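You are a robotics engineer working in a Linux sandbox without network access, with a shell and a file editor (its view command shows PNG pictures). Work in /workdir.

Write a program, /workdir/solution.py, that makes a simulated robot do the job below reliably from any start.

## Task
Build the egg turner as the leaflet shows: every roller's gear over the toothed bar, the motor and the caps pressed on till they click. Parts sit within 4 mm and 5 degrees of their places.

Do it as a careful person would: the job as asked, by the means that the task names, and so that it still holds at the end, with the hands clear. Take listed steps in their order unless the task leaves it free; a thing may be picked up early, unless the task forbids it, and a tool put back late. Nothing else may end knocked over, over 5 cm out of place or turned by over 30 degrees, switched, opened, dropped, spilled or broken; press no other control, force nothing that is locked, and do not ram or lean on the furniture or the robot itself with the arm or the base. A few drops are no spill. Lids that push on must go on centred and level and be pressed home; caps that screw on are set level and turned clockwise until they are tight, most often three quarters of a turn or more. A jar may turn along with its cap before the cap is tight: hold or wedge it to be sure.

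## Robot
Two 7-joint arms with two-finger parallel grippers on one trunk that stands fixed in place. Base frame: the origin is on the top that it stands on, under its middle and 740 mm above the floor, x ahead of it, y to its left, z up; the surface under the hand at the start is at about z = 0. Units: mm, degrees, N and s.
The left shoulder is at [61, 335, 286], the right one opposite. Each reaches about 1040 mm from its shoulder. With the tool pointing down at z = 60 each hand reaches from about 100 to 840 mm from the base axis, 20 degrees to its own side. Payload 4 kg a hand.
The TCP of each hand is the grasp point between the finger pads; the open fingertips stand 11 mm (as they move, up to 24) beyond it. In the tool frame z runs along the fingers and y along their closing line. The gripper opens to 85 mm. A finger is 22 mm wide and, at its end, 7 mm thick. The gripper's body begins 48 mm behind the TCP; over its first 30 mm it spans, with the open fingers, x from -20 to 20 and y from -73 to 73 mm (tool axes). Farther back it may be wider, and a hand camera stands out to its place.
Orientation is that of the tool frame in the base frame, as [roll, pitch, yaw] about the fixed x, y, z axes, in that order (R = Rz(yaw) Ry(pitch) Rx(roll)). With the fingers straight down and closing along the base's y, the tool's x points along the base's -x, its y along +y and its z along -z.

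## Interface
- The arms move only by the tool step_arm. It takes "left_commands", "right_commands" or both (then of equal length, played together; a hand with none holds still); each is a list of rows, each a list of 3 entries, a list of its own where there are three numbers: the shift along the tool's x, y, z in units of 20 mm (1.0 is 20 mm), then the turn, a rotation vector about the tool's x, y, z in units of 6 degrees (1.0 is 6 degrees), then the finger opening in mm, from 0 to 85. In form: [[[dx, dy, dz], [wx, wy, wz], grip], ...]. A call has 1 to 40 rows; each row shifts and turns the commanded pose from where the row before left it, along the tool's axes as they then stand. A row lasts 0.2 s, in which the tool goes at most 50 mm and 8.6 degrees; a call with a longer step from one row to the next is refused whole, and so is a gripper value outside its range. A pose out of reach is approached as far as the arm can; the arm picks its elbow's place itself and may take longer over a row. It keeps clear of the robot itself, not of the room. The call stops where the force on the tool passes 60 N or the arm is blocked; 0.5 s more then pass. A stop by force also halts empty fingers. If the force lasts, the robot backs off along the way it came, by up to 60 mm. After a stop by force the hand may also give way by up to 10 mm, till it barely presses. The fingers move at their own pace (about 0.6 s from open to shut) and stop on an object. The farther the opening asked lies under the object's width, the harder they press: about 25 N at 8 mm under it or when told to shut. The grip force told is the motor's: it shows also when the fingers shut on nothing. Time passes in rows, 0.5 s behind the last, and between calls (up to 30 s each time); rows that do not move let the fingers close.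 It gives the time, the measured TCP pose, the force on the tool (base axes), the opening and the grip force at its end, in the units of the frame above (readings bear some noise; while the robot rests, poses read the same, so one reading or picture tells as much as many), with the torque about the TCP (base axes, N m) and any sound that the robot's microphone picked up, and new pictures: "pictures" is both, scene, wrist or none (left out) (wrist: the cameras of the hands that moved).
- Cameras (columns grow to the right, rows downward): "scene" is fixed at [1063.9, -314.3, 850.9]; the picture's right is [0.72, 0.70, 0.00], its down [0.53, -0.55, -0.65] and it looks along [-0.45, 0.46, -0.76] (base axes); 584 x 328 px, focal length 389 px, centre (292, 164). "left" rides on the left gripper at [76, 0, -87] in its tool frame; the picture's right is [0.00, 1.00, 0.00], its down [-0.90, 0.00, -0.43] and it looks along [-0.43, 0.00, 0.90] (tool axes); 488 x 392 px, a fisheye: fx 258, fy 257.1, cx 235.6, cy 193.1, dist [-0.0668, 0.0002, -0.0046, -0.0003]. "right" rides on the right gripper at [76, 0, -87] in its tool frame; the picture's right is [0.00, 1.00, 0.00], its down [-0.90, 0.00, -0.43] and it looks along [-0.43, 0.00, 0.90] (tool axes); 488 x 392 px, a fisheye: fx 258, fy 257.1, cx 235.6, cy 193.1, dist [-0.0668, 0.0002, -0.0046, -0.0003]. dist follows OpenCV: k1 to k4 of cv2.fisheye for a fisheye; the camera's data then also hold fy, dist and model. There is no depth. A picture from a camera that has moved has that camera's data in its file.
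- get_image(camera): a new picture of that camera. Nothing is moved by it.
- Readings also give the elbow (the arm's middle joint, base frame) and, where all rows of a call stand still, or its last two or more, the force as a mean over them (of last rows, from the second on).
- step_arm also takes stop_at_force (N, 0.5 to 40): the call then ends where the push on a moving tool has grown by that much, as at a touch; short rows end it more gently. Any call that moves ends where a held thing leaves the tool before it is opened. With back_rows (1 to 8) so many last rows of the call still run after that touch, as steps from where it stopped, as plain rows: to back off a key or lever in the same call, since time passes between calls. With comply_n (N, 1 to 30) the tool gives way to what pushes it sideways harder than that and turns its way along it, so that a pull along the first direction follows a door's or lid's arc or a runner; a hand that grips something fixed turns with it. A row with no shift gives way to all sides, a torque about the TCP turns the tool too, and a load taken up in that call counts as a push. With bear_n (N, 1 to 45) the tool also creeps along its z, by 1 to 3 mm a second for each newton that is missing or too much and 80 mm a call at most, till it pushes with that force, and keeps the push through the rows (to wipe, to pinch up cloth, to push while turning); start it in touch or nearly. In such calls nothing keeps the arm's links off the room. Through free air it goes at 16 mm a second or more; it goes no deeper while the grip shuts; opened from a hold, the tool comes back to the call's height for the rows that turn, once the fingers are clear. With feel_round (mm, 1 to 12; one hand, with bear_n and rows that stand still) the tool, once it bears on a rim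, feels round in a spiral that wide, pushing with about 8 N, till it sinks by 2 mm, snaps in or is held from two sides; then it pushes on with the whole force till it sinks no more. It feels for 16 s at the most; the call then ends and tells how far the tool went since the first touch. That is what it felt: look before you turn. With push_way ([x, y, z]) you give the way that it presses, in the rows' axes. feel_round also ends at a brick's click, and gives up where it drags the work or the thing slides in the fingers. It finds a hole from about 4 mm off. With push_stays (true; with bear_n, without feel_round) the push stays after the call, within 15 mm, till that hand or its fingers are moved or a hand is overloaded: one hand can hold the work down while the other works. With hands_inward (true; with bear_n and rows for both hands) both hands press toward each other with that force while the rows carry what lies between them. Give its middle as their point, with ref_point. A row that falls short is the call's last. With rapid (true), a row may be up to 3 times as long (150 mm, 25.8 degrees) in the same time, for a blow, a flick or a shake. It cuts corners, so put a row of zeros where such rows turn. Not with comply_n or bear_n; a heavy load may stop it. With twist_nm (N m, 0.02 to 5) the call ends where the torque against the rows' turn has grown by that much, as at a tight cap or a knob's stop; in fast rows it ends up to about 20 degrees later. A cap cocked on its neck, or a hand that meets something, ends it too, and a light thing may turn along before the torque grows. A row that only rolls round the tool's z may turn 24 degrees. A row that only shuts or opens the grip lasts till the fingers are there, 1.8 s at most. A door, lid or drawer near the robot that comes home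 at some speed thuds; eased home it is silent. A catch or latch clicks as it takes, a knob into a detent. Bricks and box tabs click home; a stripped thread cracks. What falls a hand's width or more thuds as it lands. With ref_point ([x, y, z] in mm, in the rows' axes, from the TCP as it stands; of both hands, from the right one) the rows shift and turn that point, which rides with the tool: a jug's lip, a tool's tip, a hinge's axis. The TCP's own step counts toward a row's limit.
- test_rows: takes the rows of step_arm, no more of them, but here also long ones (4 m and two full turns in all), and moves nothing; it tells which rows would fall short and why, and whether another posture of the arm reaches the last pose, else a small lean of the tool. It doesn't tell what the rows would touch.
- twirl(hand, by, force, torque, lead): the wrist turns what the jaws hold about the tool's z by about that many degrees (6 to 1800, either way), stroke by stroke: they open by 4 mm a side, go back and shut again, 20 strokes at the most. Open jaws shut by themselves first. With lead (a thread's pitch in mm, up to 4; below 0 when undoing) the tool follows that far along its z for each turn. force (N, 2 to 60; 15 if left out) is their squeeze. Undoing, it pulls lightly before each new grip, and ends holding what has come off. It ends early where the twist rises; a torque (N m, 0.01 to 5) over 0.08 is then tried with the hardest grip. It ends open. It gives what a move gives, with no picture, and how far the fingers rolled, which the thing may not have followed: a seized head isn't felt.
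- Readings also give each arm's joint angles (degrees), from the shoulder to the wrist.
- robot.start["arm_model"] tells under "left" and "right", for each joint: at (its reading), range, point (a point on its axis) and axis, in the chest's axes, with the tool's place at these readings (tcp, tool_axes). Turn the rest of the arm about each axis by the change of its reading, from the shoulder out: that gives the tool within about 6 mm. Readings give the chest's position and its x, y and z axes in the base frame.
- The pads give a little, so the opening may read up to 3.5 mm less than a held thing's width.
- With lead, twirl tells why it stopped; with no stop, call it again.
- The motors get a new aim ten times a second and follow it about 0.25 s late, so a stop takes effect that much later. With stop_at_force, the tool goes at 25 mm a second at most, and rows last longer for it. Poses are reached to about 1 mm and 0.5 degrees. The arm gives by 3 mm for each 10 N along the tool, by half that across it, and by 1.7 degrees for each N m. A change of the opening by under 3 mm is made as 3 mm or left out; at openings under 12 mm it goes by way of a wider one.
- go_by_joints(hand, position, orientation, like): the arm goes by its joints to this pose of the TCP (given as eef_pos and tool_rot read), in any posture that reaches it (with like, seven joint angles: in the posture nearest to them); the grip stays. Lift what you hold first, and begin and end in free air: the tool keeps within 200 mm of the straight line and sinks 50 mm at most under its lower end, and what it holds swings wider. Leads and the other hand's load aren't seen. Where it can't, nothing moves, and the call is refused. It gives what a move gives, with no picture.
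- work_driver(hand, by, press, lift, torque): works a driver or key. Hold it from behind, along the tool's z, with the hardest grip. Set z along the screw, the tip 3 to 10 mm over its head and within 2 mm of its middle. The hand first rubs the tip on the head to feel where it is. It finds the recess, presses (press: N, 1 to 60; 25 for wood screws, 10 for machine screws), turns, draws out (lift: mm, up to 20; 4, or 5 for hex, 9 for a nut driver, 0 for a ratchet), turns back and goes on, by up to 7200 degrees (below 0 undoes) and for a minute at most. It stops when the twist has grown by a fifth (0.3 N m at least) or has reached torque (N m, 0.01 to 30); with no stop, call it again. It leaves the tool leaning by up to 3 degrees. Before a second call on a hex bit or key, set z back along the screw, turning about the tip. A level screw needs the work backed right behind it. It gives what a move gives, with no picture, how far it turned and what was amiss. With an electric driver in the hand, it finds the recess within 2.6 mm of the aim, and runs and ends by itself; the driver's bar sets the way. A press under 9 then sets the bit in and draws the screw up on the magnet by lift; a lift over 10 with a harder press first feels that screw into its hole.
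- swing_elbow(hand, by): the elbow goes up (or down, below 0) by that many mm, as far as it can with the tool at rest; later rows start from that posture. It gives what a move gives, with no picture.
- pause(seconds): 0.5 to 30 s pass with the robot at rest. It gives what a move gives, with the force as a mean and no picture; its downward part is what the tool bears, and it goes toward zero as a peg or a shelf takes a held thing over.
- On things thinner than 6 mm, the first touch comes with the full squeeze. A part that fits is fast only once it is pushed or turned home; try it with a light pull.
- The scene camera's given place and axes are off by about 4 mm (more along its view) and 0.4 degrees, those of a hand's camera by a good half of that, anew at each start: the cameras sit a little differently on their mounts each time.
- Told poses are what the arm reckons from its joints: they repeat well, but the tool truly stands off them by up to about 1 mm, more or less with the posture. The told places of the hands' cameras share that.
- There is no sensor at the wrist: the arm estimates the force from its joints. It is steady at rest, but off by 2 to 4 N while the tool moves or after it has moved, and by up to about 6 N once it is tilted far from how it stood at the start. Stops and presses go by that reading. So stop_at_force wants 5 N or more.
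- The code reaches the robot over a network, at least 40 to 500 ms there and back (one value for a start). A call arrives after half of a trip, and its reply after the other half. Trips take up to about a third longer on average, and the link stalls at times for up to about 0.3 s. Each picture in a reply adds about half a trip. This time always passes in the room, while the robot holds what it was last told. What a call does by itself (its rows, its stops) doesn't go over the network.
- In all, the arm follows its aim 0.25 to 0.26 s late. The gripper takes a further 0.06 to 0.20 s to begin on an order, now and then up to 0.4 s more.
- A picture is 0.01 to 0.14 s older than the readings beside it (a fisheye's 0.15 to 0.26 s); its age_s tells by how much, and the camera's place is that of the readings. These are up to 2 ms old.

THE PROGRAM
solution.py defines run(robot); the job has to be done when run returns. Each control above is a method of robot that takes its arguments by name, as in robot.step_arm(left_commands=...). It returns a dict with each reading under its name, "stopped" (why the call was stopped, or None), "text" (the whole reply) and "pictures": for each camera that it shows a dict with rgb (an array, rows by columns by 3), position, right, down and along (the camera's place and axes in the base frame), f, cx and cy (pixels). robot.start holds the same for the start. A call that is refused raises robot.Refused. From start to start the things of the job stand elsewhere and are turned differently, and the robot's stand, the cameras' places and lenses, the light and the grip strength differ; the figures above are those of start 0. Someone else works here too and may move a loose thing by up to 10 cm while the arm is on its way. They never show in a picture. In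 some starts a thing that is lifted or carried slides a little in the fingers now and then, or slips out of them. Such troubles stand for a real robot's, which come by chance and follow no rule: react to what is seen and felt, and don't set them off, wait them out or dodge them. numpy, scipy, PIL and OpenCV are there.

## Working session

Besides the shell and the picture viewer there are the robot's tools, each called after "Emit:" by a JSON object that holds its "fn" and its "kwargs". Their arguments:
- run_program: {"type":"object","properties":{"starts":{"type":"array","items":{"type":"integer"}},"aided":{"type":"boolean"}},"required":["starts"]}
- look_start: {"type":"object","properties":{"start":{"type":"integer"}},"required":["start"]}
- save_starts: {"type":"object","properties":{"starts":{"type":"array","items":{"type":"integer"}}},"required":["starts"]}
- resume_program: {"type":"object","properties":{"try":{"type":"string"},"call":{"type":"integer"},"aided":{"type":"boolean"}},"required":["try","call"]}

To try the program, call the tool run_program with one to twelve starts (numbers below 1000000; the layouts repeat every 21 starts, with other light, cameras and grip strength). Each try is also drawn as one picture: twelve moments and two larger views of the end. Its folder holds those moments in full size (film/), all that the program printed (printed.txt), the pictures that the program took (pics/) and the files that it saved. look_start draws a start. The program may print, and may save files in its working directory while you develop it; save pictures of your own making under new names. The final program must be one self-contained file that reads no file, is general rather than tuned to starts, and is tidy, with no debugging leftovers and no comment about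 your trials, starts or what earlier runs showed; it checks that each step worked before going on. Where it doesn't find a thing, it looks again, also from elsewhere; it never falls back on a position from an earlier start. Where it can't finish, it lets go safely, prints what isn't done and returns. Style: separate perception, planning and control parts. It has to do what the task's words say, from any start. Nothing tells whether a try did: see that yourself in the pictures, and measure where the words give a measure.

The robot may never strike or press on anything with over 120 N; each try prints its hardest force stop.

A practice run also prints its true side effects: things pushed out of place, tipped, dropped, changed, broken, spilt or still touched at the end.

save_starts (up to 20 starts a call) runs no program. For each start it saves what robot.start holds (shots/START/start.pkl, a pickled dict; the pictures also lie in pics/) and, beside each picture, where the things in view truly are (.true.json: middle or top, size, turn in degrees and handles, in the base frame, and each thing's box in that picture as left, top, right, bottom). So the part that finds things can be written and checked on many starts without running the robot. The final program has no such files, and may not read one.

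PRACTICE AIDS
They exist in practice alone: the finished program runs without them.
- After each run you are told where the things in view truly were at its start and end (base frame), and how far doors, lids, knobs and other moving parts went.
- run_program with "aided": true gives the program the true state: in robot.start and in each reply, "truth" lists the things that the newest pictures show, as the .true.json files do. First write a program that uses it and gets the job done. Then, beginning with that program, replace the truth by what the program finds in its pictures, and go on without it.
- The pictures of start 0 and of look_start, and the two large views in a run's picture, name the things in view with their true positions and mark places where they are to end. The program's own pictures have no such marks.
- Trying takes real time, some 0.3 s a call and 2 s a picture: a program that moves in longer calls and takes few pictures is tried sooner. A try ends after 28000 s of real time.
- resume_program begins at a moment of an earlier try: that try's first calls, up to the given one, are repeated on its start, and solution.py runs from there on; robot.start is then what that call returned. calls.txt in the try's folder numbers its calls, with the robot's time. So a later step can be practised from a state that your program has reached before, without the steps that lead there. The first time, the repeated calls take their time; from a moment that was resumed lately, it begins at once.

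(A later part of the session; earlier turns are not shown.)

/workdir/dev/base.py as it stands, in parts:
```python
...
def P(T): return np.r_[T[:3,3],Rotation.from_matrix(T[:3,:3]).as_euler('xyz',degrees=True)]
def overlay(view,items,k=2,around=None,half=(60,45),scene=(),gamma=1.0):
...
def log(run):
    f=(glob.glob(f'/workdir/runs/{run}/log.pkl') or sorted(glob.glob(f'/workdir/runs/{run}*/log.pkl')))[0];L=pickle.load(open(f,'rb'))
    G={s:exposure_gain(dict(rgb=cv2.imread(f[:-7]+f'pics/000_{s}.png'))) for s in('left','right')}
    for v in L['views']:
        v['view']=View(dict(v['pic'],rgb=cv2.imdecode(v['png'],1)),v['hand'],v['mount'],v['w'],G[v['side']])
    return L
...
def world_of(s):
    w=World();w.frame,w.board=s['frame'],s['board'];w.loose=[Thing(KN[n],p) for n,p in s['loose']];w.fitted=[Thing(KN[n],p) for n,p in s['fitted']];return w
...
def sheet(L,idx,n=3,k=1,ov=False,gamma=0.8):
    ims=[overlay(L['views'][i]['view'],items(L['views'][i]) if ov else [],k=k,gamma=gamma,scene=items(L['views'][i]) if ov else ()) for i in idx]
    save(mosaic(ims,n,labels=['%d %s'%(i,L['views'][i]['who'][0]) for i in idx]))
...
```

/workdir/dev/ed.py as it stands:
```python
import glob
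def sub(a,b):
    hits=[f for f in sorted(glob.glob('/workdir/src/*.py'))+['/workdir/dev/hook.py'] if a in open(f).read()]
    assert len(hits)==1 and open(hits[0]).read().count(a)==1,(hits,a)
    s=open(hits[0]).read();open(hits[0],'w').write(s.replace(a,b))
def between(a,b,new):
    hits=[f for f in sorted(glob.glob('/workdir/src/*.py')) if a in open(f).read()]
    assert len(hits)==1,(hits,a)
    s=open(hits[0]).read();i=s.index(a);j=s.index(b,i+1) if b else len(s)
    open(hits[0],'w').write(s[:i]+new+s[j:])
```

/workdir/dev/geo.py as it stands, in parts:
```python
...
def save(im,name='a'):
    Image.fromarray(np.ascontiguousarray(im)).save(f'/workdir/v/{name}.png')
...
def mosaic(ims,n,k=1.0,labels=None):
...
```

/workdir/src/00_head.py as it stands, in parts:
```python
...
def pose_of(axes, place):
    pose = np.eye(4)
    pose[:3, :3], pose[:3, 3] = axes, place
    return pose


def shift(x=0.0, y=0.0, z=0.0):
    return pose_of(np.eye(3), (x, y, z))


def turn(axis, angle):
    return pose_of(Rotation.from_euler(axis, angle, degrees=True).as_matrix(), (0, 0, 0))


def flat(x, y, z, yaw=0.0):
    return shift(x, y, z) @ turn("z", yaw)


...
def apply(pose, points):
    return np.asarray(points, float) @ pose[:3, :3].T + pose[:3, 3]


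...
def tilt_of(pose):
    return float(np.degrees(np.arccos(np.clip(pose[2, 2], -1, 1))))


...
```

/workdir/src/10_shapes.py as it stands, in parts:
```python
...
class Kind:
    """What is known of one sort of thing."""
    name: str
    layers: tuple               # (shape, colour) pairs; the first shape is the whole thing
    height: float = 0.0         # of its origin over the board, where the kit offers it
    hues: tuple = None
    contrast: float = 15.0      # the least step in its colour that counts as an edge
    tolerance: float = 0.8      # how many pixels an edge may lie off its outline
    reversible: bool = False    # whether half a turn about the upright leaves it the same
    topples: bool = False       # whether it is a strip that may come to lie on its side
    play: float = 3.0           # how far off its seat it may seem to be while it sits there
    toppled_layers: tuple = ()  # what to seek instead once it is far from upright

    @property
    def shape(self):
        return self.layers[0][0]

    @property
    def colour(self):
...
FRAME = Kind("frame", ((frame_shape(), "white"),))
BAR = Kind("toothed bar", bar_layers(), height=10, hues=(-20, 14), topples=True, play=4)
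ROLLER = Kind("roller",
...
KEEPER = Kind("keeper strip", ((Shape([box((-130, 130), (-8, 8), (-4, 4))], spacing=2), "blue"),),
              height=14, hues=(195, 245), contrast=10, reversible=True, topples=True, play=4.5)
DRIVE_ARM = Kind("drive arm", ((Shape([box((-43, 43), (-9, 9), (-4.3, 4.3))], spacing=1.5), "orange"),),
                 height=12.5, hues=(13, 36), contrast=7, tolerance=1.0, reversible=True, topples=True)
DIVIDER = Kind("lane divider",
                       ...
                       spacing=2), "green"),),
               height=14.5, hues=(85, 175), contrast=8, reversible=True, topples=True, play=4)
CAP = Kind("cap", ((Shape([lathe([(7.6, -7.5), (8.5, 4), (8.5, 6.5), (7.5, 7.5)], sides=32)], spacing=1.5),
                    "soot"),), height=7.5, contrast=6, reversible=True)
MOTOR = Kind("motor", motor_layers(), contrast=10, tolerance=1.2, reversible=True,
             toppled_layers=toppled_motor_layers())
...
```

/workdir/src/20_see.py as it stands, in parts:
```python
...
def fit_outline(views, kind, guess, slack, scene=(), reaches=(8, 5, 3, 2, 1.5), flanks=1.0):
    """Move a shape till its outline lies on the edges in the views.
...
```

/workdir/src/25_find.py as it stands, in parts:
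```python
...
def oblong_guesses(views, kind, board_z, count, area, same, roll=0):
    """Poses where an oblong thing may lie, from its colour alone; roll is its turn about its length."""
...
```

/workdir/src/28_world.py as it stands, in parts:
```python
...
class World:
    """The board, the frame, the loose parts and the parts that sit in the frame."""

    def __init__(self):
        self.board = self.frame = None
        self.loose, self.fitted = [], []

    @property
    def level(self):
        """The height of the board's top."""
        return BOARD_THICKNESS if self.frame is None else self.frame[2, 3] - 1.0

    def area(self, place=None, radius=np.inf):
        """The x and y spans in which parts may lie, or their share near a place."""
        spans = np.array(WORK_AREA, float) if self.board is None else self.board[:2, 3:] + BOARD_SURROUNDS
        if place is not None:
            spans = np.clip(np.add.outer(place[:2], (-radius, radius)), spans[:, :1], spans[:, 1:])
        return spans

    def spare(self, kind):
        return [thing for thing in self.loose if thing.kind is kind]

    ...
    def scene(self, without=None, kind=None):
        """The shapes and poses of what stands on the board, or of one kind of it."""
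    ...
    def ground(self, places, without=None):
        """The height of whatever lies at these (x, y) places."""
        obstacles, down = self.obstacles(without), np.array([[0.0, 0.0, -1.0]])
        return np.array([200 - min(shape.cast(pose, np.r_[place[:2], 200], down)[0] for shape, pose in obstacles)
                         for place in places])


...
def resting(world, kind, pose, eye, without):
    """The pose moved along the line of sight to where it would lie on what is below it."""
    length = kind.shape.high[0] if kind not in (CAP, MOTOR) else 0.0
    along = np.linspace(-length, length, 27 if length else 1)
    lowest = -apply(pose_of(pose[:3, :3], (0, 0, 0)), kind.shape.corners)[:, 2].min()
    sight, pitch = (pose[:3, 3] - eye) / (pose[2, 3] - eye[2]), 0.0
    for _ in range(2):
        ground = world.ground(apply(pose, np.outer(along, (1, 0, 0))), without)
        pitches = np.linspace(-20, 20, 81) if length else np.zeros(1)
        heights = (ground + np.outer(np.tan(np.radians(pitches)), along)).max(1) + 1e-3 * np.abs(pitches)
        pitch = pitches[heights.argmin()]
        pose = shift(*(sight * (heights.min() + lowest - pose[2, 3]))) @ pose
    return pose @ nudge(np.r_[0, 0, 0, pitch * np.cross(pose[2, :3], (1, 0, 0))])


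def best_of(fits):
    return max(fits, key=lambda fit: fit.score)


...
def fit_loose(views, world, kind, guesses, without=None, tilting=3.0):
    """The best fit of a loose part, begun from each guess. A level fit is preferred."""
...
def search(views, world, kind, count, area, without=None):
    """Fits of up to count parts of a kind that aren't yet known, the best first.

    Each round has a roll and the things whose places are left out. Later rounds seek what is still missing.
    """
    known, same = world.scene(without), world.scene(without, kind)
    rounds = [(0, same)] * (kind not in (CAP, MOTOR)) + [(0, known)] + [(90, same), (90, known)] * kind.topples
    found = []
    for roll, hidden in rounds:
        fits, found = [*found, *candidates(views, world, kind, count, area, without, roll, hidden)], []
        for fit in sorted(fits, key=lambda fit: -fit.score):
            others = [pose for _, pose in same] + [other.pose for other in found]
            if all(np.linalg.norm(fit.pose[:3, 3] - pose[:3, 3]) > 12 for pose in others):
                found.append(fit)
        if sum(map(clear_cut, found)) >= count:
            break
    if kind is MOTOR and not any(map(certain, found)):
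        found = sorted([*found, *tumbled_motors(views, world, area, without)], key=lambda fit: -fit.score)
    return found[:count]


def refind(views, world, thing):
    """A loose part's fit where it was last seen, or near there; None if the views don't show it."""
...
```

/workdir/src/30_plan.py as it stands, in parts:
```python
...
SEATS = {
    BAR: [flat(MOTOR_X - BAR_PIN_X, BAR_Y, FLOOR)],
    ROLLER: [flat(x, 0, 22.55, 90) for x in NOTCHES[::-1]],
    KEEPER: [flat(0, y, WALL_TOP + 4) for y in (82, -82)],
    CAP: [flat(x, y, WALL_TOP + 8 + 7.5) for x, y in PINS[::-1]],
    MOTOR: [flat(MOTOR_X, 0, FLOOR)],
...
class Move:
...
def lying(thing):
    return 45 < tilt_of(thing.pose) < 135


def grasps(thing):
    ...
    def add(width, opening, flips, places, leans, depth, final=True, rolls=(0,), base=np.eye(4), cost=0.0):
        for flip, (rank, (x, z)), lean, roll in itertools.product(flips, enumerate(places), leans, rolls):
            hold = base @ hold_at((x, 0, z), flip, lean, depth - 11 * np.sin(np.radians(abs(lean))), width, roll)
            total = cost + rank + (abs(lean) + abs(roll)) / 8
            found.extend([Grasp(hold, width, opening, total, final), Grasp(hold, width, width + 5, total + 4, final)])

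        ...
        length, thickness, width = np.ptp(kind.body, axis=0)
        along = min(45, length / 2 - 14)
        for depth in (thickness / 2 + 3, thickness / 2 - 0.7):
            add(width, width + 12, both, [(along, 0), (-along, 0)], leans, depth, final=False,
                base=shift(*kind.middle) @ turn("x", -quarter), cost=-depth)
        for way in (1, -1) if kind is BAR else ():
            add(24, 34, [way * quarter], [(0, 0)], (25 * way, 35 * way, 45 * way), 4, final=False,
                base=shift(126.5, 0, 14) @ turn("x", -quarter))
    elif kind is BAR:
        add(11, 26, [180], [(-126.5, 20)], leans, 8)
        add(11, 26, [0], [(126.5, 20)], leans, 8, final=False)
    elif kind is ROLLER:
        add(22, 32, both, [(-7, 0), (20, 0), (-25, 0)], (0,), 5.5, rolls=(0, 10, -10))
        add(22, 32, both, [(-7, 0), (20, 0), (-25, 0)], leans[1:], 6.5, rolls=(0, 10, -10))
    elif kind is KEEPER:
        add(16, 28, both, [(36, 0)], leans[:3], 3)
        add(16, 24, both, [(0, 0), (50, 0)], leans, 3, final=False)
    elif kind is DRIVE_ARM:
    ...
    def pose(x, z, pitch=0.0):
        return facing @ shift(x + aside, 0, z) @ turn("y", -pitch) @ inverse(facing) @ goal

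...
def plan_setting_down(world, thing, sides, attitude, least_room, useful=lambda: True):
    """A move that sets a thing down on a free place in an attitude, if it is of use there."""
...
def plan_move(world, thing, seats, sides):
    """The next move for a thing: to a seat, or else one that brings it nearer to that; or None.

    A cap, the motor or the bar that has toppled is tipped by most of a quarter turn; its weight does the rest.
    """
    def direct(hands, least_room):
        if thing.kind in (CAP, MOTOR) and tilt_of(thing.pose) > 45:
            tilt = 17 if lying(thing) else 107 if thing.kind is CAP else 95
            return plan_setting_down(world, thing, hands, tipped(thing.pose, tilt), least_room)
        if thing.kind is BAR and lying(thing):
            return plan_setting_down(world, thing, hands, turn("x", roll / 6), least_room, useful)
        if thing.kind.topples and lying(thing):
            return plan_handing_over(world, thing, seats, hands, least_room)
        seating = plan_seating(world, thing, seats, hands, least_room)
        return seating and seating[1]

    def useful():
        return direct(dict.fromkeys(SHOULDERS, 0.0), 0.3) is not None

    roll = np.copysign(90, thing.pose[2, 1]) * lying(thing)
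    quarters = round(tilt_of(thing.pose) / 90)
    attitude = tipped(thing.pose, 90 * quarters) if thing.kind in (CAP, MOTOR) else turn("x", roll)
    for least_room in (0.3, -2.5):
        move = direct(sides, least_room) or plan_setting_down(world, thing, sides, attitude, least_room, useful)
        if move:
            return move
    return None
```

Emit:
{"fn": "run_program", "kwargs": {"starts": [700,703,706,709], "aided": true}}

```text
start 700: the program ran to its end; ended at 432 s after 118 calls; force stops 0; side effects: none; picture: runs/032_start700/film.png
truly, at the start (base frame, mm): toothed bar middle [581.0, 380.0, 41.0], turned 180.0 degrees; egg roller middle [710.0, -135.0, 26.0], turned 180.0 degrees; egg roller middle [658.0, -135.0, 26.0], turned 180.0 degrees; egg roller middle [606.0, -135.0, 26.0], turned 180.0 degrees; egg roller middle [554.0, -135.0, 26.0], turned 180.0 degrees; egg roller middle [502.0, -135.0, 26.0], turned 180.0 degrees; egg roller middle [450.0, -135.0, 26.0], turned 180.0 degrees; keeper strip middle [580.0, 430.0, 23.0], turned 180.0 degrees; lane divider middle [580.0, 532.0, 24.0], turned 180.0 degrees; keeper strip middle [580.0, 482.0, 23.0], turned 180.0 degrees; lane divider middle [580.0, 578.0, 24.0], turned 180.0 degrees; drive arm middle [690.0, 300.0, 22.0], turned 90.0 degrees; push cap middle [716.0, 171.0, 17.0], turned -7.0 degrees; push cap middle [733.0, 65.0, 17.0], turned -107.0 degrees; push cap middle [651.0, 9.0, 17.0], turned 14.0 degrees; push cap middle [600.0, -4.0, 17.0], turned -35.0 degrees
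truly, at the end (base frame, mm): toothed bar middle [581.0, 380.0, 41.0], turned 180.0 degrees; egg roller middle [711.0, -135.0, 26.0], turned 180.0 degrees; egg roller middle [659.0, -135.0, 26.0], turned 180.0 degrees; egg roller middle [607.0, -135.0, 26.0], turned 180.0 degrees; egg roller middle [555.0, -135.0, 26.0], turned 180.0 degrees; egg roller middle [503.0, -135.0, 26.0], turned 180.0 degrees; egg roller middle [451.0, -135.0, 26.0], turned 180.0 degrees; keeper strip middle [580.0, 430.0, 23.0], turned 180.0 degrees; lane divider middle [580.0, 532.0, 24.0], turned 180.0 degrees; keeper strip middle [580.0, 482.0, 23.0], turned 180.0 degrees; lane divider middle [580.0, 578.0, 24.0], turned 180.0 degrees; drive arm middle [690.0, 301.0, 22.0], turned 98.0 degrees; push cap middle [716.0, 171.0, 17.0], turned -7.0 degrees; push cap middle [735.0, 66.0, 17.0], turned -107.0 degrees; push cap middle [651.0, 9.0, 17.0], turned 14.0 degrees; push cap middle [600.0, -4.0, 17.0], turned -35.0 degrees
43
Trouble: dropped.
[c82 v29 t294] recover 
  MOTOR tilt 0 up [-0. -0.  1.] final True w 50
[c88 v31 t305] pick left motor cost 0.0 [684. 161.  10.]
  DROP motor [580. 357.  99.] tilt 43
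Trouble: dropped.
[c96 v32 t340] recover 
  MOTOR tilt 29 up [-0.3  0.3  0.9] final True w 50
[c103 v35 t372] pick left motor cost 0.0 [595. 371.  26.]
  held 0.65/0.68/116  [ 0.2  0.1 -0.1 -0.  -0.2  0. ]
  down motor [ 0.4 -1.   1.5] [-0.4  2.7  2.4] False
  pressed 1 0.3 [-0.7  4.   3.5]
MOTOR DONE
cpu 148

start 703: the program ran to its end; ended at 566 s after 135 calls; force stops 0; side effects: none; picture: runs/032_start703/film.png
truly, at the start (base frame, mm): toothed bar middle [581.0, 380.0, 41.0], turned 180.0 degrees; egg roller middle [710.0, -135.0, 26.0], turned 180.0 degrees; egg roller middle [658.0, -135.0, 26.0], turned 180.0 degrees; egg roller middle [606.0, -135.0, 26.0], turned 180.0 degrees; egg roller middle [554.0, -135.0, 26.0], turned 180.0 degrees; egg roller middle [502.0, -135.0, 26.0], turned 180.0 degrees; egg roller middle [450.0, -135.0, 26.0], turned 180.0 degrees; keeper strip middle [580.0, 430.0, 23.0], turned 180.0 degrees; lane divider middle [580.0, 532.0, 24.0], turned 180.0 degrees; keeper strip middle [580.0, 482.0, 23.0], turned 180.0 degrees; lane divider middle [580.0, 578.0, 24.0], turned 180.0 degrees; drive arm middle [690.0, 300.0, 22.0], turned 90.0 degrees; push cap middle [751.0, 182.0, 8.0], turned -90.0 degrees; push cap middle [739.0, -10.0, 17.0], turned -24.0 degrees; push cap middle [635.0, -22.0, 17.0], turned 121.0 degrees; push cap middle [709.0, 235.0, 17.0], turned 72.0 degrees
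truly, at the end (base frame, mm): toothed bar middle [581.0, 382.0, 41.0], turned 179.0 degrees; egg roller middle [711.0, -135.0, 26.0], turned 180.0 degrees; egg roller middle [659.0, -135.0, 26.0], turned 180.0 degrees; egg roller middle [607.0, -135.0, 26.0], turned 180.0 degrees; egg roller middle [555.0, -135.0, 26.0], turned 180.0 degrees; egg roller middle [503.0, -135.0, 26.0], turned 180.0 degrees; egg roller middle [451.0, -135.0, 26.0], turned 180.0 degrees; keeper strip middle [580.0, 430.0, 23.0], turned 180.0 degrees; lane divider middle [580.0, 532.0, 24.0], turned 180.0 degrees; keeper strip middle [580.0, 482.0, 23.0], turned 180.0 degrees; lane divider middle [580.0, 578.0, 24.0], turned 180.0 degrees; drive arm middle [690.0, 300.0, 22.0], turned 90.0 degrees; push cap middle [751.0, 182.0, 8.0], turned -90.0 degrees; push cap middle [739.0, -10.0, 17.0], turned -24.0 degrees; push cap middle [635.0, -22.0, 17.0], turned 121.0 degrees; push cap middle [717.0, 239.0, 17.0], turned 64.0 degrees
tilt 10 up [-0.1  0.1  1. ] final True w 50
[c105 v40 t480] pick left motor cost 0.0 [554. 314.  18.]
  DROP motor [535. 312. 103.] tilt 41
Trouble: dropped.
[c113 v41 t514] recover 
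  MOTOR tilt 10 up [ 0.1 -0.1  1. ] final True w 50
[c119 v43 t526] pick left motor cost 1.0 [512. 340.  14.]
  held 0.67/0.71/118  [-0.1  0.3 -0.3 -0.   0.2  0.1]
  held 0.59/0.66/117  [-0.4  0.3 -0.5 -0.1 -0.5 -0. ]
  down motor [0.5 0.  2. ] [ 0.9 -0.4  1.8] True
  pressed 1 0.4 [0.3 1.1 4.2]
MOTOR DONE
cpu 227

start 706: the program ran to its end; ended at 575 s after 132 calls; force stops 0; side effects: none; picture: runs/032_start706/film.png
truly, at the start (base frame, mm): toothed bar middle [580.0, 380.0, 41.0], turned -180.0 degrees; egg roller middle [711.0, -135.0, 26.0], turned -180.0 degrees; egg roller middle [659.0, -135.0, 26.0], turned -180.0 degrees; egg roller middle [607.0, -135.0, 26.0], turned -180.0 degrees; egg roller middle [555.0, -135.0, 26.0], turned -180.0 degrees; egg roller middle [503.0, -135.0, 26.0], turned -180.0 degrees; egg roller middle [451.0, -135.0, 26.0], turned -180.0 degrees; keeper strip middle [580.0, 430.0, 23.0], turned -180.0 degrees; lane divider middle [580.0, 532.0, 24.0], turned -180.0 degrees; keeper strip middle [580.0, 482.0, 23.0], turned -180.0 degrees; lane divider middle [580.0, 578.0, 24.0], turned -180.0 degrees; drive arm middle [690.0, 300.0, 22.0], turned 90.0 degrees; push cap middle [678.0, 98.0, 17.0], turned 88.0 degrees; push cap middle [635.0, -19.0, 17.0], turned -123.0 degrees; push cap middle [702.0, 332.0, 17.0], turned 160.0 degrees; push cap middle [649.0, 336.0, 17.0], turned -108.0 degrees
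truly, at the end (base frame, mm): toothed bar middle [591.0, 404.0, 41.0], turned -179.0 degrees; egg roller middle [711.0, -135.0, 26.0], turned 180.0 degrees; egg roller middle [659.0, -135.0, 26.0], turned 180.0 degrees; egg roller middle [607.0, -135.0, 26.0], turned 180.0 degrees; egg roller middle [555.0, -135.0, 26.0], turned 180.0 degrees; egg roller middle [503.0, -135.0, 26.0], turned 180.0 degrees; egg roller middle [451.0, -135.0, 26.0], turned 180.0 degrees; keeper strip middle [580.0, 430.0, 23.0], turned 180.0 degrees; lane divider middle [580.0, 532.0, 24.0], turned 180.0 degrees; keeper strip middle [580.0, 482.0, 23.0], turned 180.0 degrees; lane divider middle [580.0, 578.0, 24.0], turned 180.0 degrees; drive arm middle [679.0, 317.0, 18.0], turned -167.0 degrees; push cap middle [678.0, 98.0, 17.0], turned 88.0 degrees; push cap middle [635.0, -19.0, 17.0], turned -123.0 degrees; push cap middle [702.0, 332.0, 17.0], turned 160.0 degrees; push cap middle [645.0, 371.0, 17.0], turned -92.0 degrees
 [704. 344.  34.]
  DROP motor [510. 327.  86.] tilt 90
Trouble: dropped.
[c98 v34 t431] recover 
  MOTOR tilt 89 up [-0.2  1.   0. ] final False w 40
[c106 v38 t467] pick left motor cost 3.8 [486. 348.  37.]
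[c111 v39 t499] set_down 
  MOTOR tilt 0 up [-0. -0.  1.] final True w 50
[c117 v41 t519] pick left motor cost 0.0 [701. 159.   9.]
  held 0.73/0.81/118  [-0.   0.1 -0.4 -0.  -0.   0. ]
  down motor [-0.4  0.   1.4] [ 0.3 -1.   0.6] True
  pressed 1 0.2 [ 0.4 -2.2  5. ]
MOTOR DONE
cpu 200

start 709: the program ran to its end; ended at 503 s after 145 calls; force stops 0; side effects: none; picture: runs/032_start709/film.png
truly, at the start (base frame, mm): toothed bar middle [631.0, 330.0, 41.0], turned 180.0 degrees; egg roller middle [760.0, -185.0, 26.0], turned 180.0 degrees; egg roller middle [708.0, -185.0, 26.0], turned 180.0 degrees; egg roller middle [656.0, -185.0, 26.0], turned 180.0 degrees; egg roller middle [604.0, -185.0, 26.0], turned 180.0 degrees; egg roller middle [552.0, -185.0, 26.0], turned 180.0 degrees; egg roller middle [500.0, -185.0, 26.0], turned 180.0 degrees; keeper strip middle [630.0, 380.0, 23.0], turned 180.0 degrees; lane divider middle [630.0, 482.0, 24.0], turned 180.0 degrees; keeper strip middle [630.0, 432.0, 23.0], turned 180.0 degrees; lane divider middle [630.0, 528.0, 24.0], turned 180.0 degrees; drive arm middle [740.0, 250.0, 22.0], turned 90.0 degrees; push cap middle [774.0, 18.0, 17.0], turned 80.0 degrees; push cap middle [738.0, 120.0, 17.0], turned 45.0 degrees; push cap middle [786.0, 211.0, 17.0], turned 162.0 degrees; push cap middle [786.0, 367.0, 17.0], turned 124.0 degrees
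truly, at the end (base frame, mm): toothed bar middle [627.0, 352.0, 41.0], turned 173.0 degrees; egg roller middle [761.0, -185.0, 26.0], turned 180.0 degrees; egg roller middle [709.0, -185.0, 26.0], turned 180.0 degrees; egg roller middle [657.0, -185.0, 26.0], turned 180.0 degrees; egg roller middle [605.0, -185.0, 26.0], turned 180.0 degrees; egg roller middle [553.0, -185.0, 26.0], turned 180.0 degrees; egg roller middle [501.0, -185.0, 26.0], turned 180.0 degrees; keeper strip middle [631.0, 384.0, 23.0], turned 176.0 degrees; lane divider middle [630.0, 482.0, 24.0], turned 180.0 degrees; keeper strip middle [630.0, 432.0, 23.0], turned 180.0 degrees; lane divider middle [630.0, 528.0, 24.0], turned 180.0 degrees; drive arm middle [740.0, 250.0, 22.0], turned 90.0 degrees; push cap middle [774.0, 18.0, 17.0], turned 80.0 degrees; push cap middle [738.0, 120.0, 17.0], turned 45.0 degrees; push cap middle [786.0, 211.0, 17.0], turned 162.0 degrees; push cap middle [786.0, 367.0, 17.0], turned 124.0 degrees
 49
Trouble: dropped.
[c108 v37 t412] recover 
  MOTOR tilt 0 up [ 0. -0.  1.] final True w 50
[c114 v39 t422] pick left motor cost 2.5 [767.  69.   9.]
  DROP motor [586. 281. 102.] tilt 21
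Trouble: dropped.
[c122 v40 t443] recover 
  MOTOR tilt 4 up [-0.1 -0.1  1. ] final True w 50
[c130 v44 t468] pick left motor cost 1.0 [631. 308.  12.]
  held 0.67/0.72/116  [ 0.   0.  -0.3 -0.  -0.1  0. ]
  down motor [ 0.5 -0.   1.6] [0.9 0.7 4.7] False
  pressed 1 0.4 [-0.2  0.8  5.7]
MOTOR DONE
cpu 143
```

```bash
cd /workdir; for s in 700 703 706 709; do echo == $s; grep -v "dropped\|recover\|held\|^ *$" runs/032_start$s/printed.txt | sed 's/\[c[0-9]* //; s/pick left motor//' | cut -c1-90 | paste -sd' ' | sed 's/  */ /g; s/DROP/\n DROP/g'; done
```

```text
== 700
 MOTOR tilt 0 up [-0. -0. 1.] final True w 50 v14 t110] cost 0.0 [685. 221. 9.] 
 DROP motor [675. 54. 87.] tilt 44 MOTOR tilt 23 up [-0.4 0. 0.9] final True w 50 v17 t158] cost 0.0 [708. 47. 18.] 
 DROP motor [672. 226. 94.] tilt 43 MOTOR tilt 0 up [ 0. -0. 1.] final True w 50 v20 t196] cost 0.0 [686. 226. 9.] 
 DROP motor [588. 342. 105.] tilt 40 MOTOR tilt 72 up [-1. -0. 0.3] final False w 50 v25 t250] cost 1.2 [634. 342. 29.] v26 t260] set_down MOTOR tilt 3 up [ 0. -0. 1.] final True w 50 v28 t276] cost 0.0 [701. 118. 10.] 
 DROP motor [647. 147. 87.] tilt 43 MOTOR tilt 0 up [-0. -0. 1.] final True w 50 v31 t305] cost 0.0 [684. 161. 10.] 
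 DROP motor [580. 357. 99.] tilt 43 MOTOR tilt 29 up [-0.3 0.3 0.9] final True w 50 v35 t372] cost 0.0 [595. 371. 26.] down motor [ 0.4 -1. 1.5] [-0.4 2.7 2.4] False pressed 1 0.3 [-0.7 4. 3.5] MOTOR DONE cpu 148
== 703
 MOTOR tilt 16 up [-0.3 0.1 1. ] final False w 50 v14 t108] cost 1.2 [744. 118. 7.] 
 DROP motor [511. 353. 97.] tilt 16 MOTOR tilt 13 up [ 0.2 -0.1 1. ] final True w 50 v17 t144] cost 0.0 [501. 334. 15.] 
 DROP motor [662. 189. 85.] tilt 50 MOTOR tilt 0 up [-0. -0. 1.] final True w 50 v20 t186] cost 1.0 [668. 227. 9.] 
 DROP motor [660. 206. 96.] tilt 40 Trouble: a motor isn't where it was. v24 t280] survey MOTOR tilt 90 up [-1. -0. -0.] final False w 50 v30 t330] pick right motor cost 3.8 [707. 223. 28.] v31 t359] set_down MOTOR tilt 2 up [-0. 0. 1.] final True w 50 v33 t383] cost 0.0 [702. 118. 9.] 
 DROP motor [555. 347. 89.] tilt 47 MOTOR tilt 11 up [ 0.1 -0.1 1. ] final True w 50 v37 t444] cost 0.0 [551. 315. 8.] Trouble: the motor has been moved. MOTOR tilt 10 up [-0.1 0.1 1. ] final True w 50 v40 t480] cost 0.0 [554. 314. 18.] 
 DROP motor [535. 312. 103.] tilt 41 MOTOR tilt 10 up [ 0.1 -0.1 1. ] final True w 50 v43 t526] cost 1.0 [512. 340. 14.] down motor [0.5 0. 2. ] [ 0.9 -0.4 1.8] True pressed 1 0.4 [0.3 1.1 4.2] MOTOR DONE cpu 227
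== 706
 MOTOR tilt 15 up [0.2 0.2 1. ] final False w 50 v14 t114] cost 1.2 [742. 137. 9.] v15 t125] set_down MOTOR tilt 0 up [-0. 0. 1.] final True w 50 v17 t141] cost 0.0 [701. 160. 9.] 
 DROP motor [671. 154. 104.] tilt 41 MOTOR tilt 21 up [-0.3 -0.1 0.9] final True w 50 v20 t179] cost 4.0 [662. 117. 20.] 
 DROP motor [600. 333. 103.] tilt 44 MOTOR tilt 28 up [0. 0.5 0.9] final False w 40 v23 t220] cost 0.0 [642. 349. 22.] 
 DROP motor [548. 355. 96.] tilt 49 MOTOR tilt 6 up [0.1 0.1 1. ] final True w 50 v27 t298] cost 1.0 [531. 346. 12.] 
 DROP motor [622. 321. 99.] tilt 49 MOTOR tilt 89 up [-1. 0.2 0. ] final False w 30 v33 t409] cost 0.0 [704. 344. 34.] 
 DROP motor [510. 327. 86.] tilt 90 MOTOR tilt 89 up [-0.2 1. 0. ] final False w 40 v38 t467] cost 3.8 [486. 348. 37.] v39 t499] set_down MOTOR tilt 0 up [-0. -0. 1.] final True w 50 v41 t519] cost 0.0 [701. 159. 9.] down motor [-0.4 0. 1.4] [ 0.3 -1. 0.6] True pressed 1 0.2 [ 0.4 -2.2 5. ] MOTOR DONE cpu 200
== 709
 MOTOR tilt 0 up [ 0. -0. 1.] final True w 50 v14 t106] cost 0.0 [735. 170. 9.] 
 DROP motor [579. 309. 96.] tilt 42 MOTOR tilt 14 up [-0.2 0.1 1. ] final True w 50 v19 t148] cost 0.0 [580. 277. 17.] 
 DROP motor [638. 266. 98.] tilt 42 MOTOR tilt 147 up [-0. 0.5 -0.8] final False w 40 v24 t215] cost 1.2 [580. 314. 47.] v25 t245] set_down MOTOR tilt 90 up [-0. 1. 0.] final False w 40 v27 t261] cost 1.2 [718. 68. 34.] v28 t286] set_down MOTOR tilt 90 up [0. 1. 0.] final False w 40 v30 t311] pick right motor cost 3.8 [721. 70. 33.] v31 t324] set_down MOTOR tilt 0 up [-0. -0. 1.] final False w 50 v33 t343] pick right motor cost 2.5 [719. 70. 9.] 
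 DROP motor [674. 300. 80.] tilt 20 MOTOR tilt 15 up [ 0.3 -0. 1. ] final True w 50 v36 t376] cost 0.0 [681. 307. 13.] 
 DROP motor [722. 55. 103.] tilt 49 MOTOR tilt 0 up [ 0. -0. 1.] final True w 50 v39 t422] cost 2.5 [767. 69. 9.] 
 DROP motor [586. 281. 102.] tilt 21 MOTOR tilt 4 up [-0.1 -0.1 1. ] final True w 50 v44 t468] cost 1.0 [631. 308. 12.] down motor [ 0.5 -0. 1.6] [0.9 0.7 4.7] False pressed 1 0.4 [-0.2 0.8 5.7] MOTOR DONE cpu 143
```

```bash
cd /workdir; rm -rf src_bak7; cp -r src src_bak7; head -42 runs/030_start819/printed.txt | cut -c1-150; cd dev; cat > t.py <<'E'
from base import *
L=log('030_start819')
V=L['views']
for i in range(14,40):
    v=V[i];print(i,v['who'][:2],v['side'],v['call'],[np.round(P(p)).astype(int).tolist() for n,p in v['state']['loose'] if 'bar' in n],[(np.round(t.get('centre')).tolist(),t.get('yaw'),t.get('tilt')) for t in v['truth'] or [] if 'bar' in t['name']])
sheet(L,[15,16,17,18,19,20],n=3,ov=False)
E
python t.py
```

```text
[c19 v14 t105] pick left toothed bar cost 0.0 [581. 380.  18.]
  DROP toothed bar row 8 [460. 328. 140.]
Trouble: dropped.
[c27 v15 t119] recover 
Trouble: a toothed bar isn't where it was.
[c37 v21 t172] recover 
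[c39 v21 t185] survey 
Trouble: a toothed bar isn't where it was.
[c51 v31 t266] recover 
[c53 v31 t287] survey 
Trouble: a toothed bar isn't where it was.
[c65 v41 t382] recover 
[c67 v41 t397] survey 
[c79 v51 t491] pick left toothed bar cost 3.1 [535. 233.  61.]
Trouble: the fingers didn't shut on the toothed bar.
[c84 v52 t519] recover 
Trouble: a toothed bar isn't where it was.
[c92 v58 t562] recover 
[c94 v58 t581] survey 
[c105 v67 t659] pick left toothed bar cost 1.2 [535. 238.  59.]
Trouble: the fingers didn't shut on the toothed bar.
[c110 v68 t682] recover 
[c118 v74 t728] pick left toothed bar cost 1.2 [546. 225.  56.]
Trouble: the toothed bar has been moved.
[c119 v75 t747] recover 
[c123 v77 t754] pick left toothed bar cost 1.2 [545. 226.  56.]
Trouble: the toothed bar has been moved.
[c124 v78 t773] recover 
[c128 v80 t780] pick left toothed bar cost 1.2 [545. 226.  57.]
Trouble: the fingers didn't shut on the toothed bar.
[c133 v81 t806] recover 
[c137 v83 t814] pick left toothed bar cost 2.5 [543. 228.  57.]
Trouble: the toothed bar has been moved.
[c138 v84 t833] recover 
[c142 v86 t840] pick left toothed bar cost 2.5 [545. 226.  56.]
Trouble: the toothed bar has been moved.
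[c143 v87 t858] recover 
GAVE UP advance ['toothed bar']
[c147 v89 t865] pick left roller cost 1.0 [ 451. -136.   25.]
  DROP roller row 2 [466. -62. 140.]
Trouble: dropped.
[c155 v90 t882] recover 
14 ['pick', 'g'] left 20 [[581, 380, 18, 0, 0, 180]] [([580.0, 380.0, 41.0], -180.0, 0)]
15 ['examine', 'choose'] left 32 [[522, 219, 47, 0, -14, 120]] [([532.0, 239.0, 44.0], 130.0, 171)]
16 ['examine', 'choose'] left 33 [[522, 219, 47, 0, -14, 120]] [([532.0, 239.0, 44.0], 130.0, 171)]
17 ['examine', 'choose'] left 34 [[535, 239, 57, -2, -7, 130]] [([532.0, 239.0, 44.0], 130.0, 171)]
18 ['examine', 'choose'] left 35 [[535, 239, 57, -2, -7, 130]] [([532.0, 239.0, 44.0], 130.0, 171)]
19 ['examine', 'choose'] left 36 [[620, 134, 43, 0, 6, -51]] [([532.0, 239.0, 44.0], 130.0, 171)]
20 ['examine', 'choose'] left 37 [[620, 134, 43, 0, 6, -51]] [([532.0, 239.0, 44.0], 130.0, 171)]
21 ['look_over', 'survey'] left 40 [] [([532.0, 239.0, 44.0], 130.0, 171)]
22 ['look_over', 'survey'] left 41 [] [([532.0, 239.0, 44.0], 130.0, 171)]
23 ['look_over', 'survey'] right 43 [] [([532.0, 239.0, 44.0], 130.0, 171)]
24 ['look_over', 'survey'] right 44 [] [([532.0, 239.0, 44.0], 130.0, 171)]
25 ['examine', 'choose'] left 46 [[538, 241, 63, -106, -6, 130]] [([532.0, 239.0, 44.0], 130.0, 171)]
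26 ['examine', 'choose'] left 47 [[538, 241, 63, -106, -6, 130]] [([532.0, 239.0, 44.0], 130.0, 171)]
27 ['examine', 'choose'] left 48 [[631, 122, 41, 0, 6, -51]] [([532.0, 239.0, 44.0], 130.0, 171)]
28 ['examine', 'choose'] left 49 [[631, 122, 41, 0, 6, -51]] [([532.0, 239.0, 44.0], 130.0, 171)]
29 ['examine', 'choose'] left 50 [[535, 239, 57, 0, -6, 129]] [([532.0, 239.0, 44.0], 130.0, 171)]
30 ['examine', 'choose'] left 51 [[535, 239, 57, 0, -6, 129]] [([532.0, 239.0, 44.0], 130.0, 171)]
31 ['look_over', 'survey'] left 54 [] [([532.0, 239.0, 44.0], 130.0, 171)]
32 ['look_over', 'survey'] left 55 [] [([532.0, 239.0, 44.0], 130.0, 171)]
33 ['look_over', 'survey'] right 57 [] [([532.0, 239.0, 44.0], 130.0, 171)]
34 ['look_over', 'survey'] right 58 [] [([532.0, 239.0, 44.0], 130.0, 171)]
35 ['examine', 'choose'] left 60 [[572, 193, 52, 0, -6, 130]] [([532.0, 239.0, 44.0], 130.0, 171)]
36 ['examine', 'choose'] left 61 [[572, 193, 52, 0, -6, 130]] [([532.0, 239.0, 44.0], 130.0, 171)]
37 ['examine', 'choose'] left 62 [[537, 236, 58, 0, -6, 129]] [([532.0, 239.0, 44.0], 130.0, 171)]
38 ['examine', 'choose'] left 63 [[537, 236, 58, 0, -6, 129]] [([532.0, 239.0, 44.0], 130.0, 171)]
39 ['examine', 'choose'] left 64 [[629, 125, 45, 0, 5, -50]] [([532.0, 239.0, 44.0], 130.0, 171)]
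```

View /workdir/v/a.png

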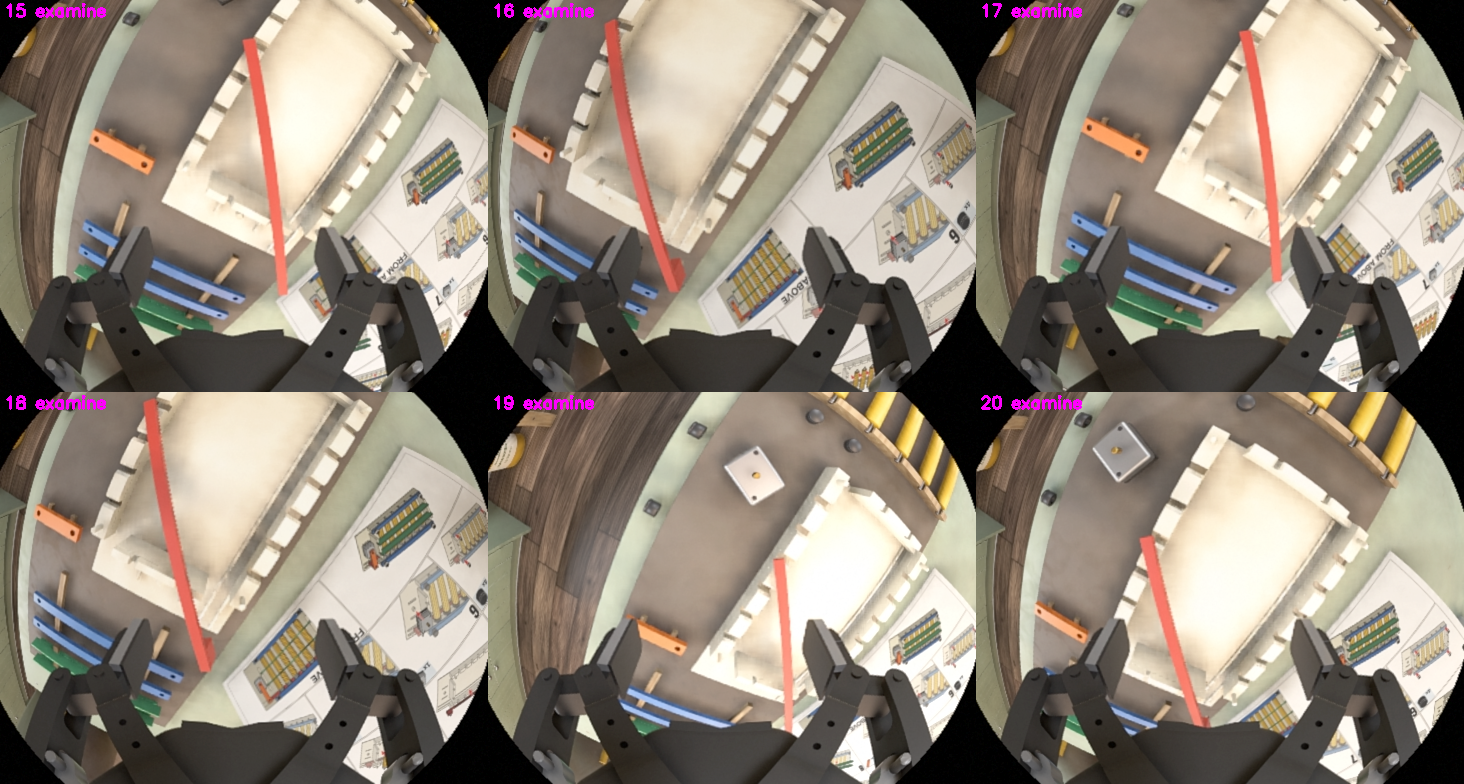

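```bash
cd /workdir/dev; cat > e.py <<'E'
from ed import *
sub('''    lowest = -apply(pose_of(pose[:3, :3], (0, 0, 0)), kind.shape.corners)[:, 2].min()
''','''    skin = kind.shape.skin
    underside = [(skin[np.abs(skin[:, 0] - x) < (8 if length else np.inf)] @ pose[2, :3]).min() for x in along]
''')
sub('''        ground = world.ground(apply(pose, np.outer(along, (1, 0, 0))), without)
''','''        ground = world.ground(apply(pose, np.outer(along, (1, 0, 0))), without) - underside
''')
sub('''(heights.min() + lowest - pose[2, 3])''','''(heights.min() - pose[2, 3])''')
sub('''    rounds = [(0, same)] * (kind not in (CAP, MOTOR)) + [(0, known)] + [(90, same), (90, known)] * kind.topples
''','''    rounds = [(0, known)] if kind in (CAP, MOTOR) else itertools.product(kind.rolls, (same, known))
''')
sub('''    topples: bool = False       # whether it is a strip that may come to lie on its side
''','''    rolls: tuple = (0,)         # the turns about its length in which a strip may come to lie
''')
sub('''    @property
    def body(self):''','''    @property
    def topples(self):
        return 90 in self.rolls

    @property
    def body(self):''')
sub('hues=(-20, 14), topples=True,','hues=(-20, 14), rolls=(0, 90, 180),')
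sub('reversible=True, topples=True, play=4.5','reversible=True, rolls=(0, 90), play=4.5')
sub('reversible=True, topples=True)','reversible=True, rolls=(0, 90))')
sub('reversible=True, topples=True, play=4)','reversible=True, rolls=(0, 90), play=4)')
sub('''    elif kind is BAR:
        add(11, 26, [180]''','''    elif kind is BAR and tilt_of(thing.pose) > 90:
        add(11, 25, both, [(x, 0) for x in (35, 10, 60, 85, -15)], leans, 3, final=False,
            base=shift(z=3.5) @ turn("x", 180))
    elif kind is BAR:
        add(11, 26, [180]''')
sub('''        if thing.kind.topples and lying(thing):
            return plan_handing''','''        if thing.kind is BAR and tilt_of(thing.pose) > 90:
            return plan_setting_down(world, thing, hands, turn("x", 140), least_room)
        if thing.kind.topples and lying(thing):
            return plan_handing''')
sub('''    A cap, the motor or the bar that has toppled is tipped by most of a quarter turn; its weight does the rest.''',
'''    A cap, the motor or the bar that has toppled is tipped toward its next side; its weight does the rest.''')
E
python e.py; cat > t.py <<'E'
from base import *
L=log('030_start819')
V=L['views']
for idx in ([15,16],[17,18],[19,20],[21,22,23,24],[25,26],[27,28],[31,32,33,34],[35,36],[75,76],[78,79]):
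    w=world_of(V[idx[0]]['state']);vs=[V[i]['view'] for i in idx];t=time.time()
    if V[idx[0]]['who'][0]=='examine': m=w.spare(BAR)[0];f=refind(vs,w,m)
    else:
        w=world_of(V[15]['state']);m=w.spare(BAR)[0];f=(search(vs,w,BAR,1,w.area(),m) or [None])[0]
    s='%s %.0fs '%(idx,time.time()-t)+str([(np.round(t.get('centre')).tolist(),t.get('yaw'),t.get('tilt')) for t in V[idx[0]]['truth'] or [] if 'bar' in t['name']])
    if f:
        s+=' %s %s %.2f/%.2f/%d'%(np.round(apply(f.pose,(0,0,21.5))),np.round(P(f.pose)[3:]),f.support,f.ends,f.seen);m.pose=f.pose
        mv=plan_move(w,m,SEATS[BAR],{'left':0,'right':1.5})
        if mv: s+=' %s w%d cost %.1f lean %d->%d goal %s'%(mv.side,mv.grasp.width,mv.grasp.cost,180-tilt_of(m.pose@mv.grasp.hold),180-tilt_of(mv.goal@mv.grasp.hold),np.round(P(mv.goal)))
    print(s,flush=True)
E
python t.py
```

```text
[15, 16] 24s [([532.0, 239.0, 44.0], 130.0, 171)] [536. 236.  78.] [ -2.  -7. 130.] 0.82/0.30/505 left w11 cost 0.0 lean 6->0 goal [25. 68.  3.  0.  0.  0.]
[17, 18] 24s [([532.0, 239.0, 44.0], 130.0, 171)] [622. 132.  64.] [  0.   6. -51.] 0.86/0.25/267 left w11 cost 1.2 lean 3->9 goal [701. 201.   9.   0.   0.  60.]
[19, 20] 11s [([532.0, 239.0, 44.0], 130.0, 171)] [548. 251.  60.] [ 90.  -6. 129.] 0.97/0.75/332 left w24 cost 3.1 lean 25->50 goal [581. 381.  20.  15.   0. 180.]
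[21, 22, 23, 24] 23s [([532.0, 239.0, 44.0], 130.0, 171)] [389. 345.  44.] [ -0.   0. -45.] 0.83/0.50/46 left w11 cost 5.2 lean 9->9 goal [701. 201.   9.   0.   0.  60.]
[25, 26] 25s [([532.0, 239.0, 44.0], 130.0, 171)] [632. 120.  62.] [  0.   6. -51.] 0.85/0.33/239 left w11 cost 2.5 lean 13->20 goal [700. 200.   9.   0.   0.  60.]
[27, 28] 3s [([532.0, 239.0, 44.0], 130.0, 171)] [536. 237.  79.] [  0.  -6. 129.] 0.98/0.83/310 left w11 cost 0.0 lean 5->0 goal [25. 68.  3.  0.  0.  0.]
[31, 32, 33, 34] 31s [([532.0, 239.0, 44.0], 130.0, 171)] [579. 186.  73.] [  0.   6. -50.] 0.65/0.15/531 left w11 cost 1.2 lean 3->9 goal [701. 201.   9.   0.   0.  60.]
[35, 36] 24s [([532.0, 239.0, 44.0], 130.0, 171)] [538. 235.  79.] [ -0.  -6. 129.] 0.86/0.42/497 left w11 cost 0.0 lean 6->0 goal [25. 68.  3.  0.  0.  0.]
[75, 76] 23s [([532.0, 239.0, 44.0], 130.0, 171)] [547. 224.  78.] [  0.   6. -51.] 0.76/0.16/535 left w11 cost 1.2 lean 3->9 goal [700. 200.   9.   0.   0.  60.]
[78, 79] 24s [([532.0, 239.0, 44.0], 130.0, 171)] [547. 224.  78.] [  0.   6. -51.] 0.76/0.12/535 left w11 cost 1.2 lean 3->9 goal [700. 200.   9.   0.   0.  60.]
```

```bash
cd /workdir/dev; cat > t.py <<'E'
from base import *
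L=log('030_start819')
V=L['views']
vs=[V[i]['view'] for i in (17,18)];w=world_of(V[17]['state']);m=w.spare(BAR)[0]
area=w.area(m.pose[:3,3],268)
for g in oblong_guesses(vs,BAR,w.level,2,area,[],180):
    low=[resting(w,BAR,x,vs[0].eye,m) for x in g]
    for x in g+low:
        f=fit_loose(vs,w,BAR,[x],m);print(np.round(P(x)),np.round(P(f.pose)),'%.2f/%.2f/%d'%(f.support,f.ends,f.seen))
best=None
for pitch in (-9,-6,6,9):
    x=flat(533,238,65,130)@turn('y',pitch)@turn('x',180)
    f=fit_outline(vs,BAR,x,(10,10,4,10,3,5),w.scene(m));print(np.round(P(f.pose)),'%.2f/%.2f/%d'%(f.support,f.ends,f.seen))
    best=f if best is None else best_of([best,f])
c=apply(best.pose,(100,0,10))
save(mosaic([overlay(v,[(BAR.shape,best.pose)],k=4,around=c,half=(70,70),scene=w.scene(m)) for v in vs+[V[16]['view']]],3))
E
python t.py
```

```text
[508. 293.  25. 180.   0. -52.] [518. 278.  30. 180.   1. -52.] 0.45/0.34/379
[508. 293.  25. 180.   0. 128.] [ 515.  281.   30. -180.   -2.  128.] 0.39/0.11/454
[527. 277.  69. 180.  -1. -52.] [ 537.  277.   67. -180.    3.  -49.] 0.00/0.00/370
[527. 277.  69. 180.   0. 128.] [ 529.  278.   70. -180.   -0.  127.] 0.02/0.12/485
[621. 121.  25. 180.   0. -60.] [ 627.  127.   48. -179.    7.  -51.] 0.85/0.17/251
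[621. 121.  25. 180.   0. 120.] [630. 122.  47. 179.  -7. 129.] 0.61/0.15/337
[621. 127.  50. 180.  -1. -60.] [ 624.  130.   49. -180.    6.  -51.] 0.86/0.17/257
[621. 126.  45. 180. -12. 120.] [626. 127.  48. 178.  -7. 129.] 0.61/0.12/345
[ 536.  237.   65. -174.   -7.  129.] 0.87/0.59/419
[ 536.  237.   65. -174.   -7.  129.] 0.87/0.59/419
[ 545.  226.   64. -173.   -7.  129.] 0.79/0.10/407
[ 557.  212.   61. -178.   -6.  129.] 0.80/0.34/490
```

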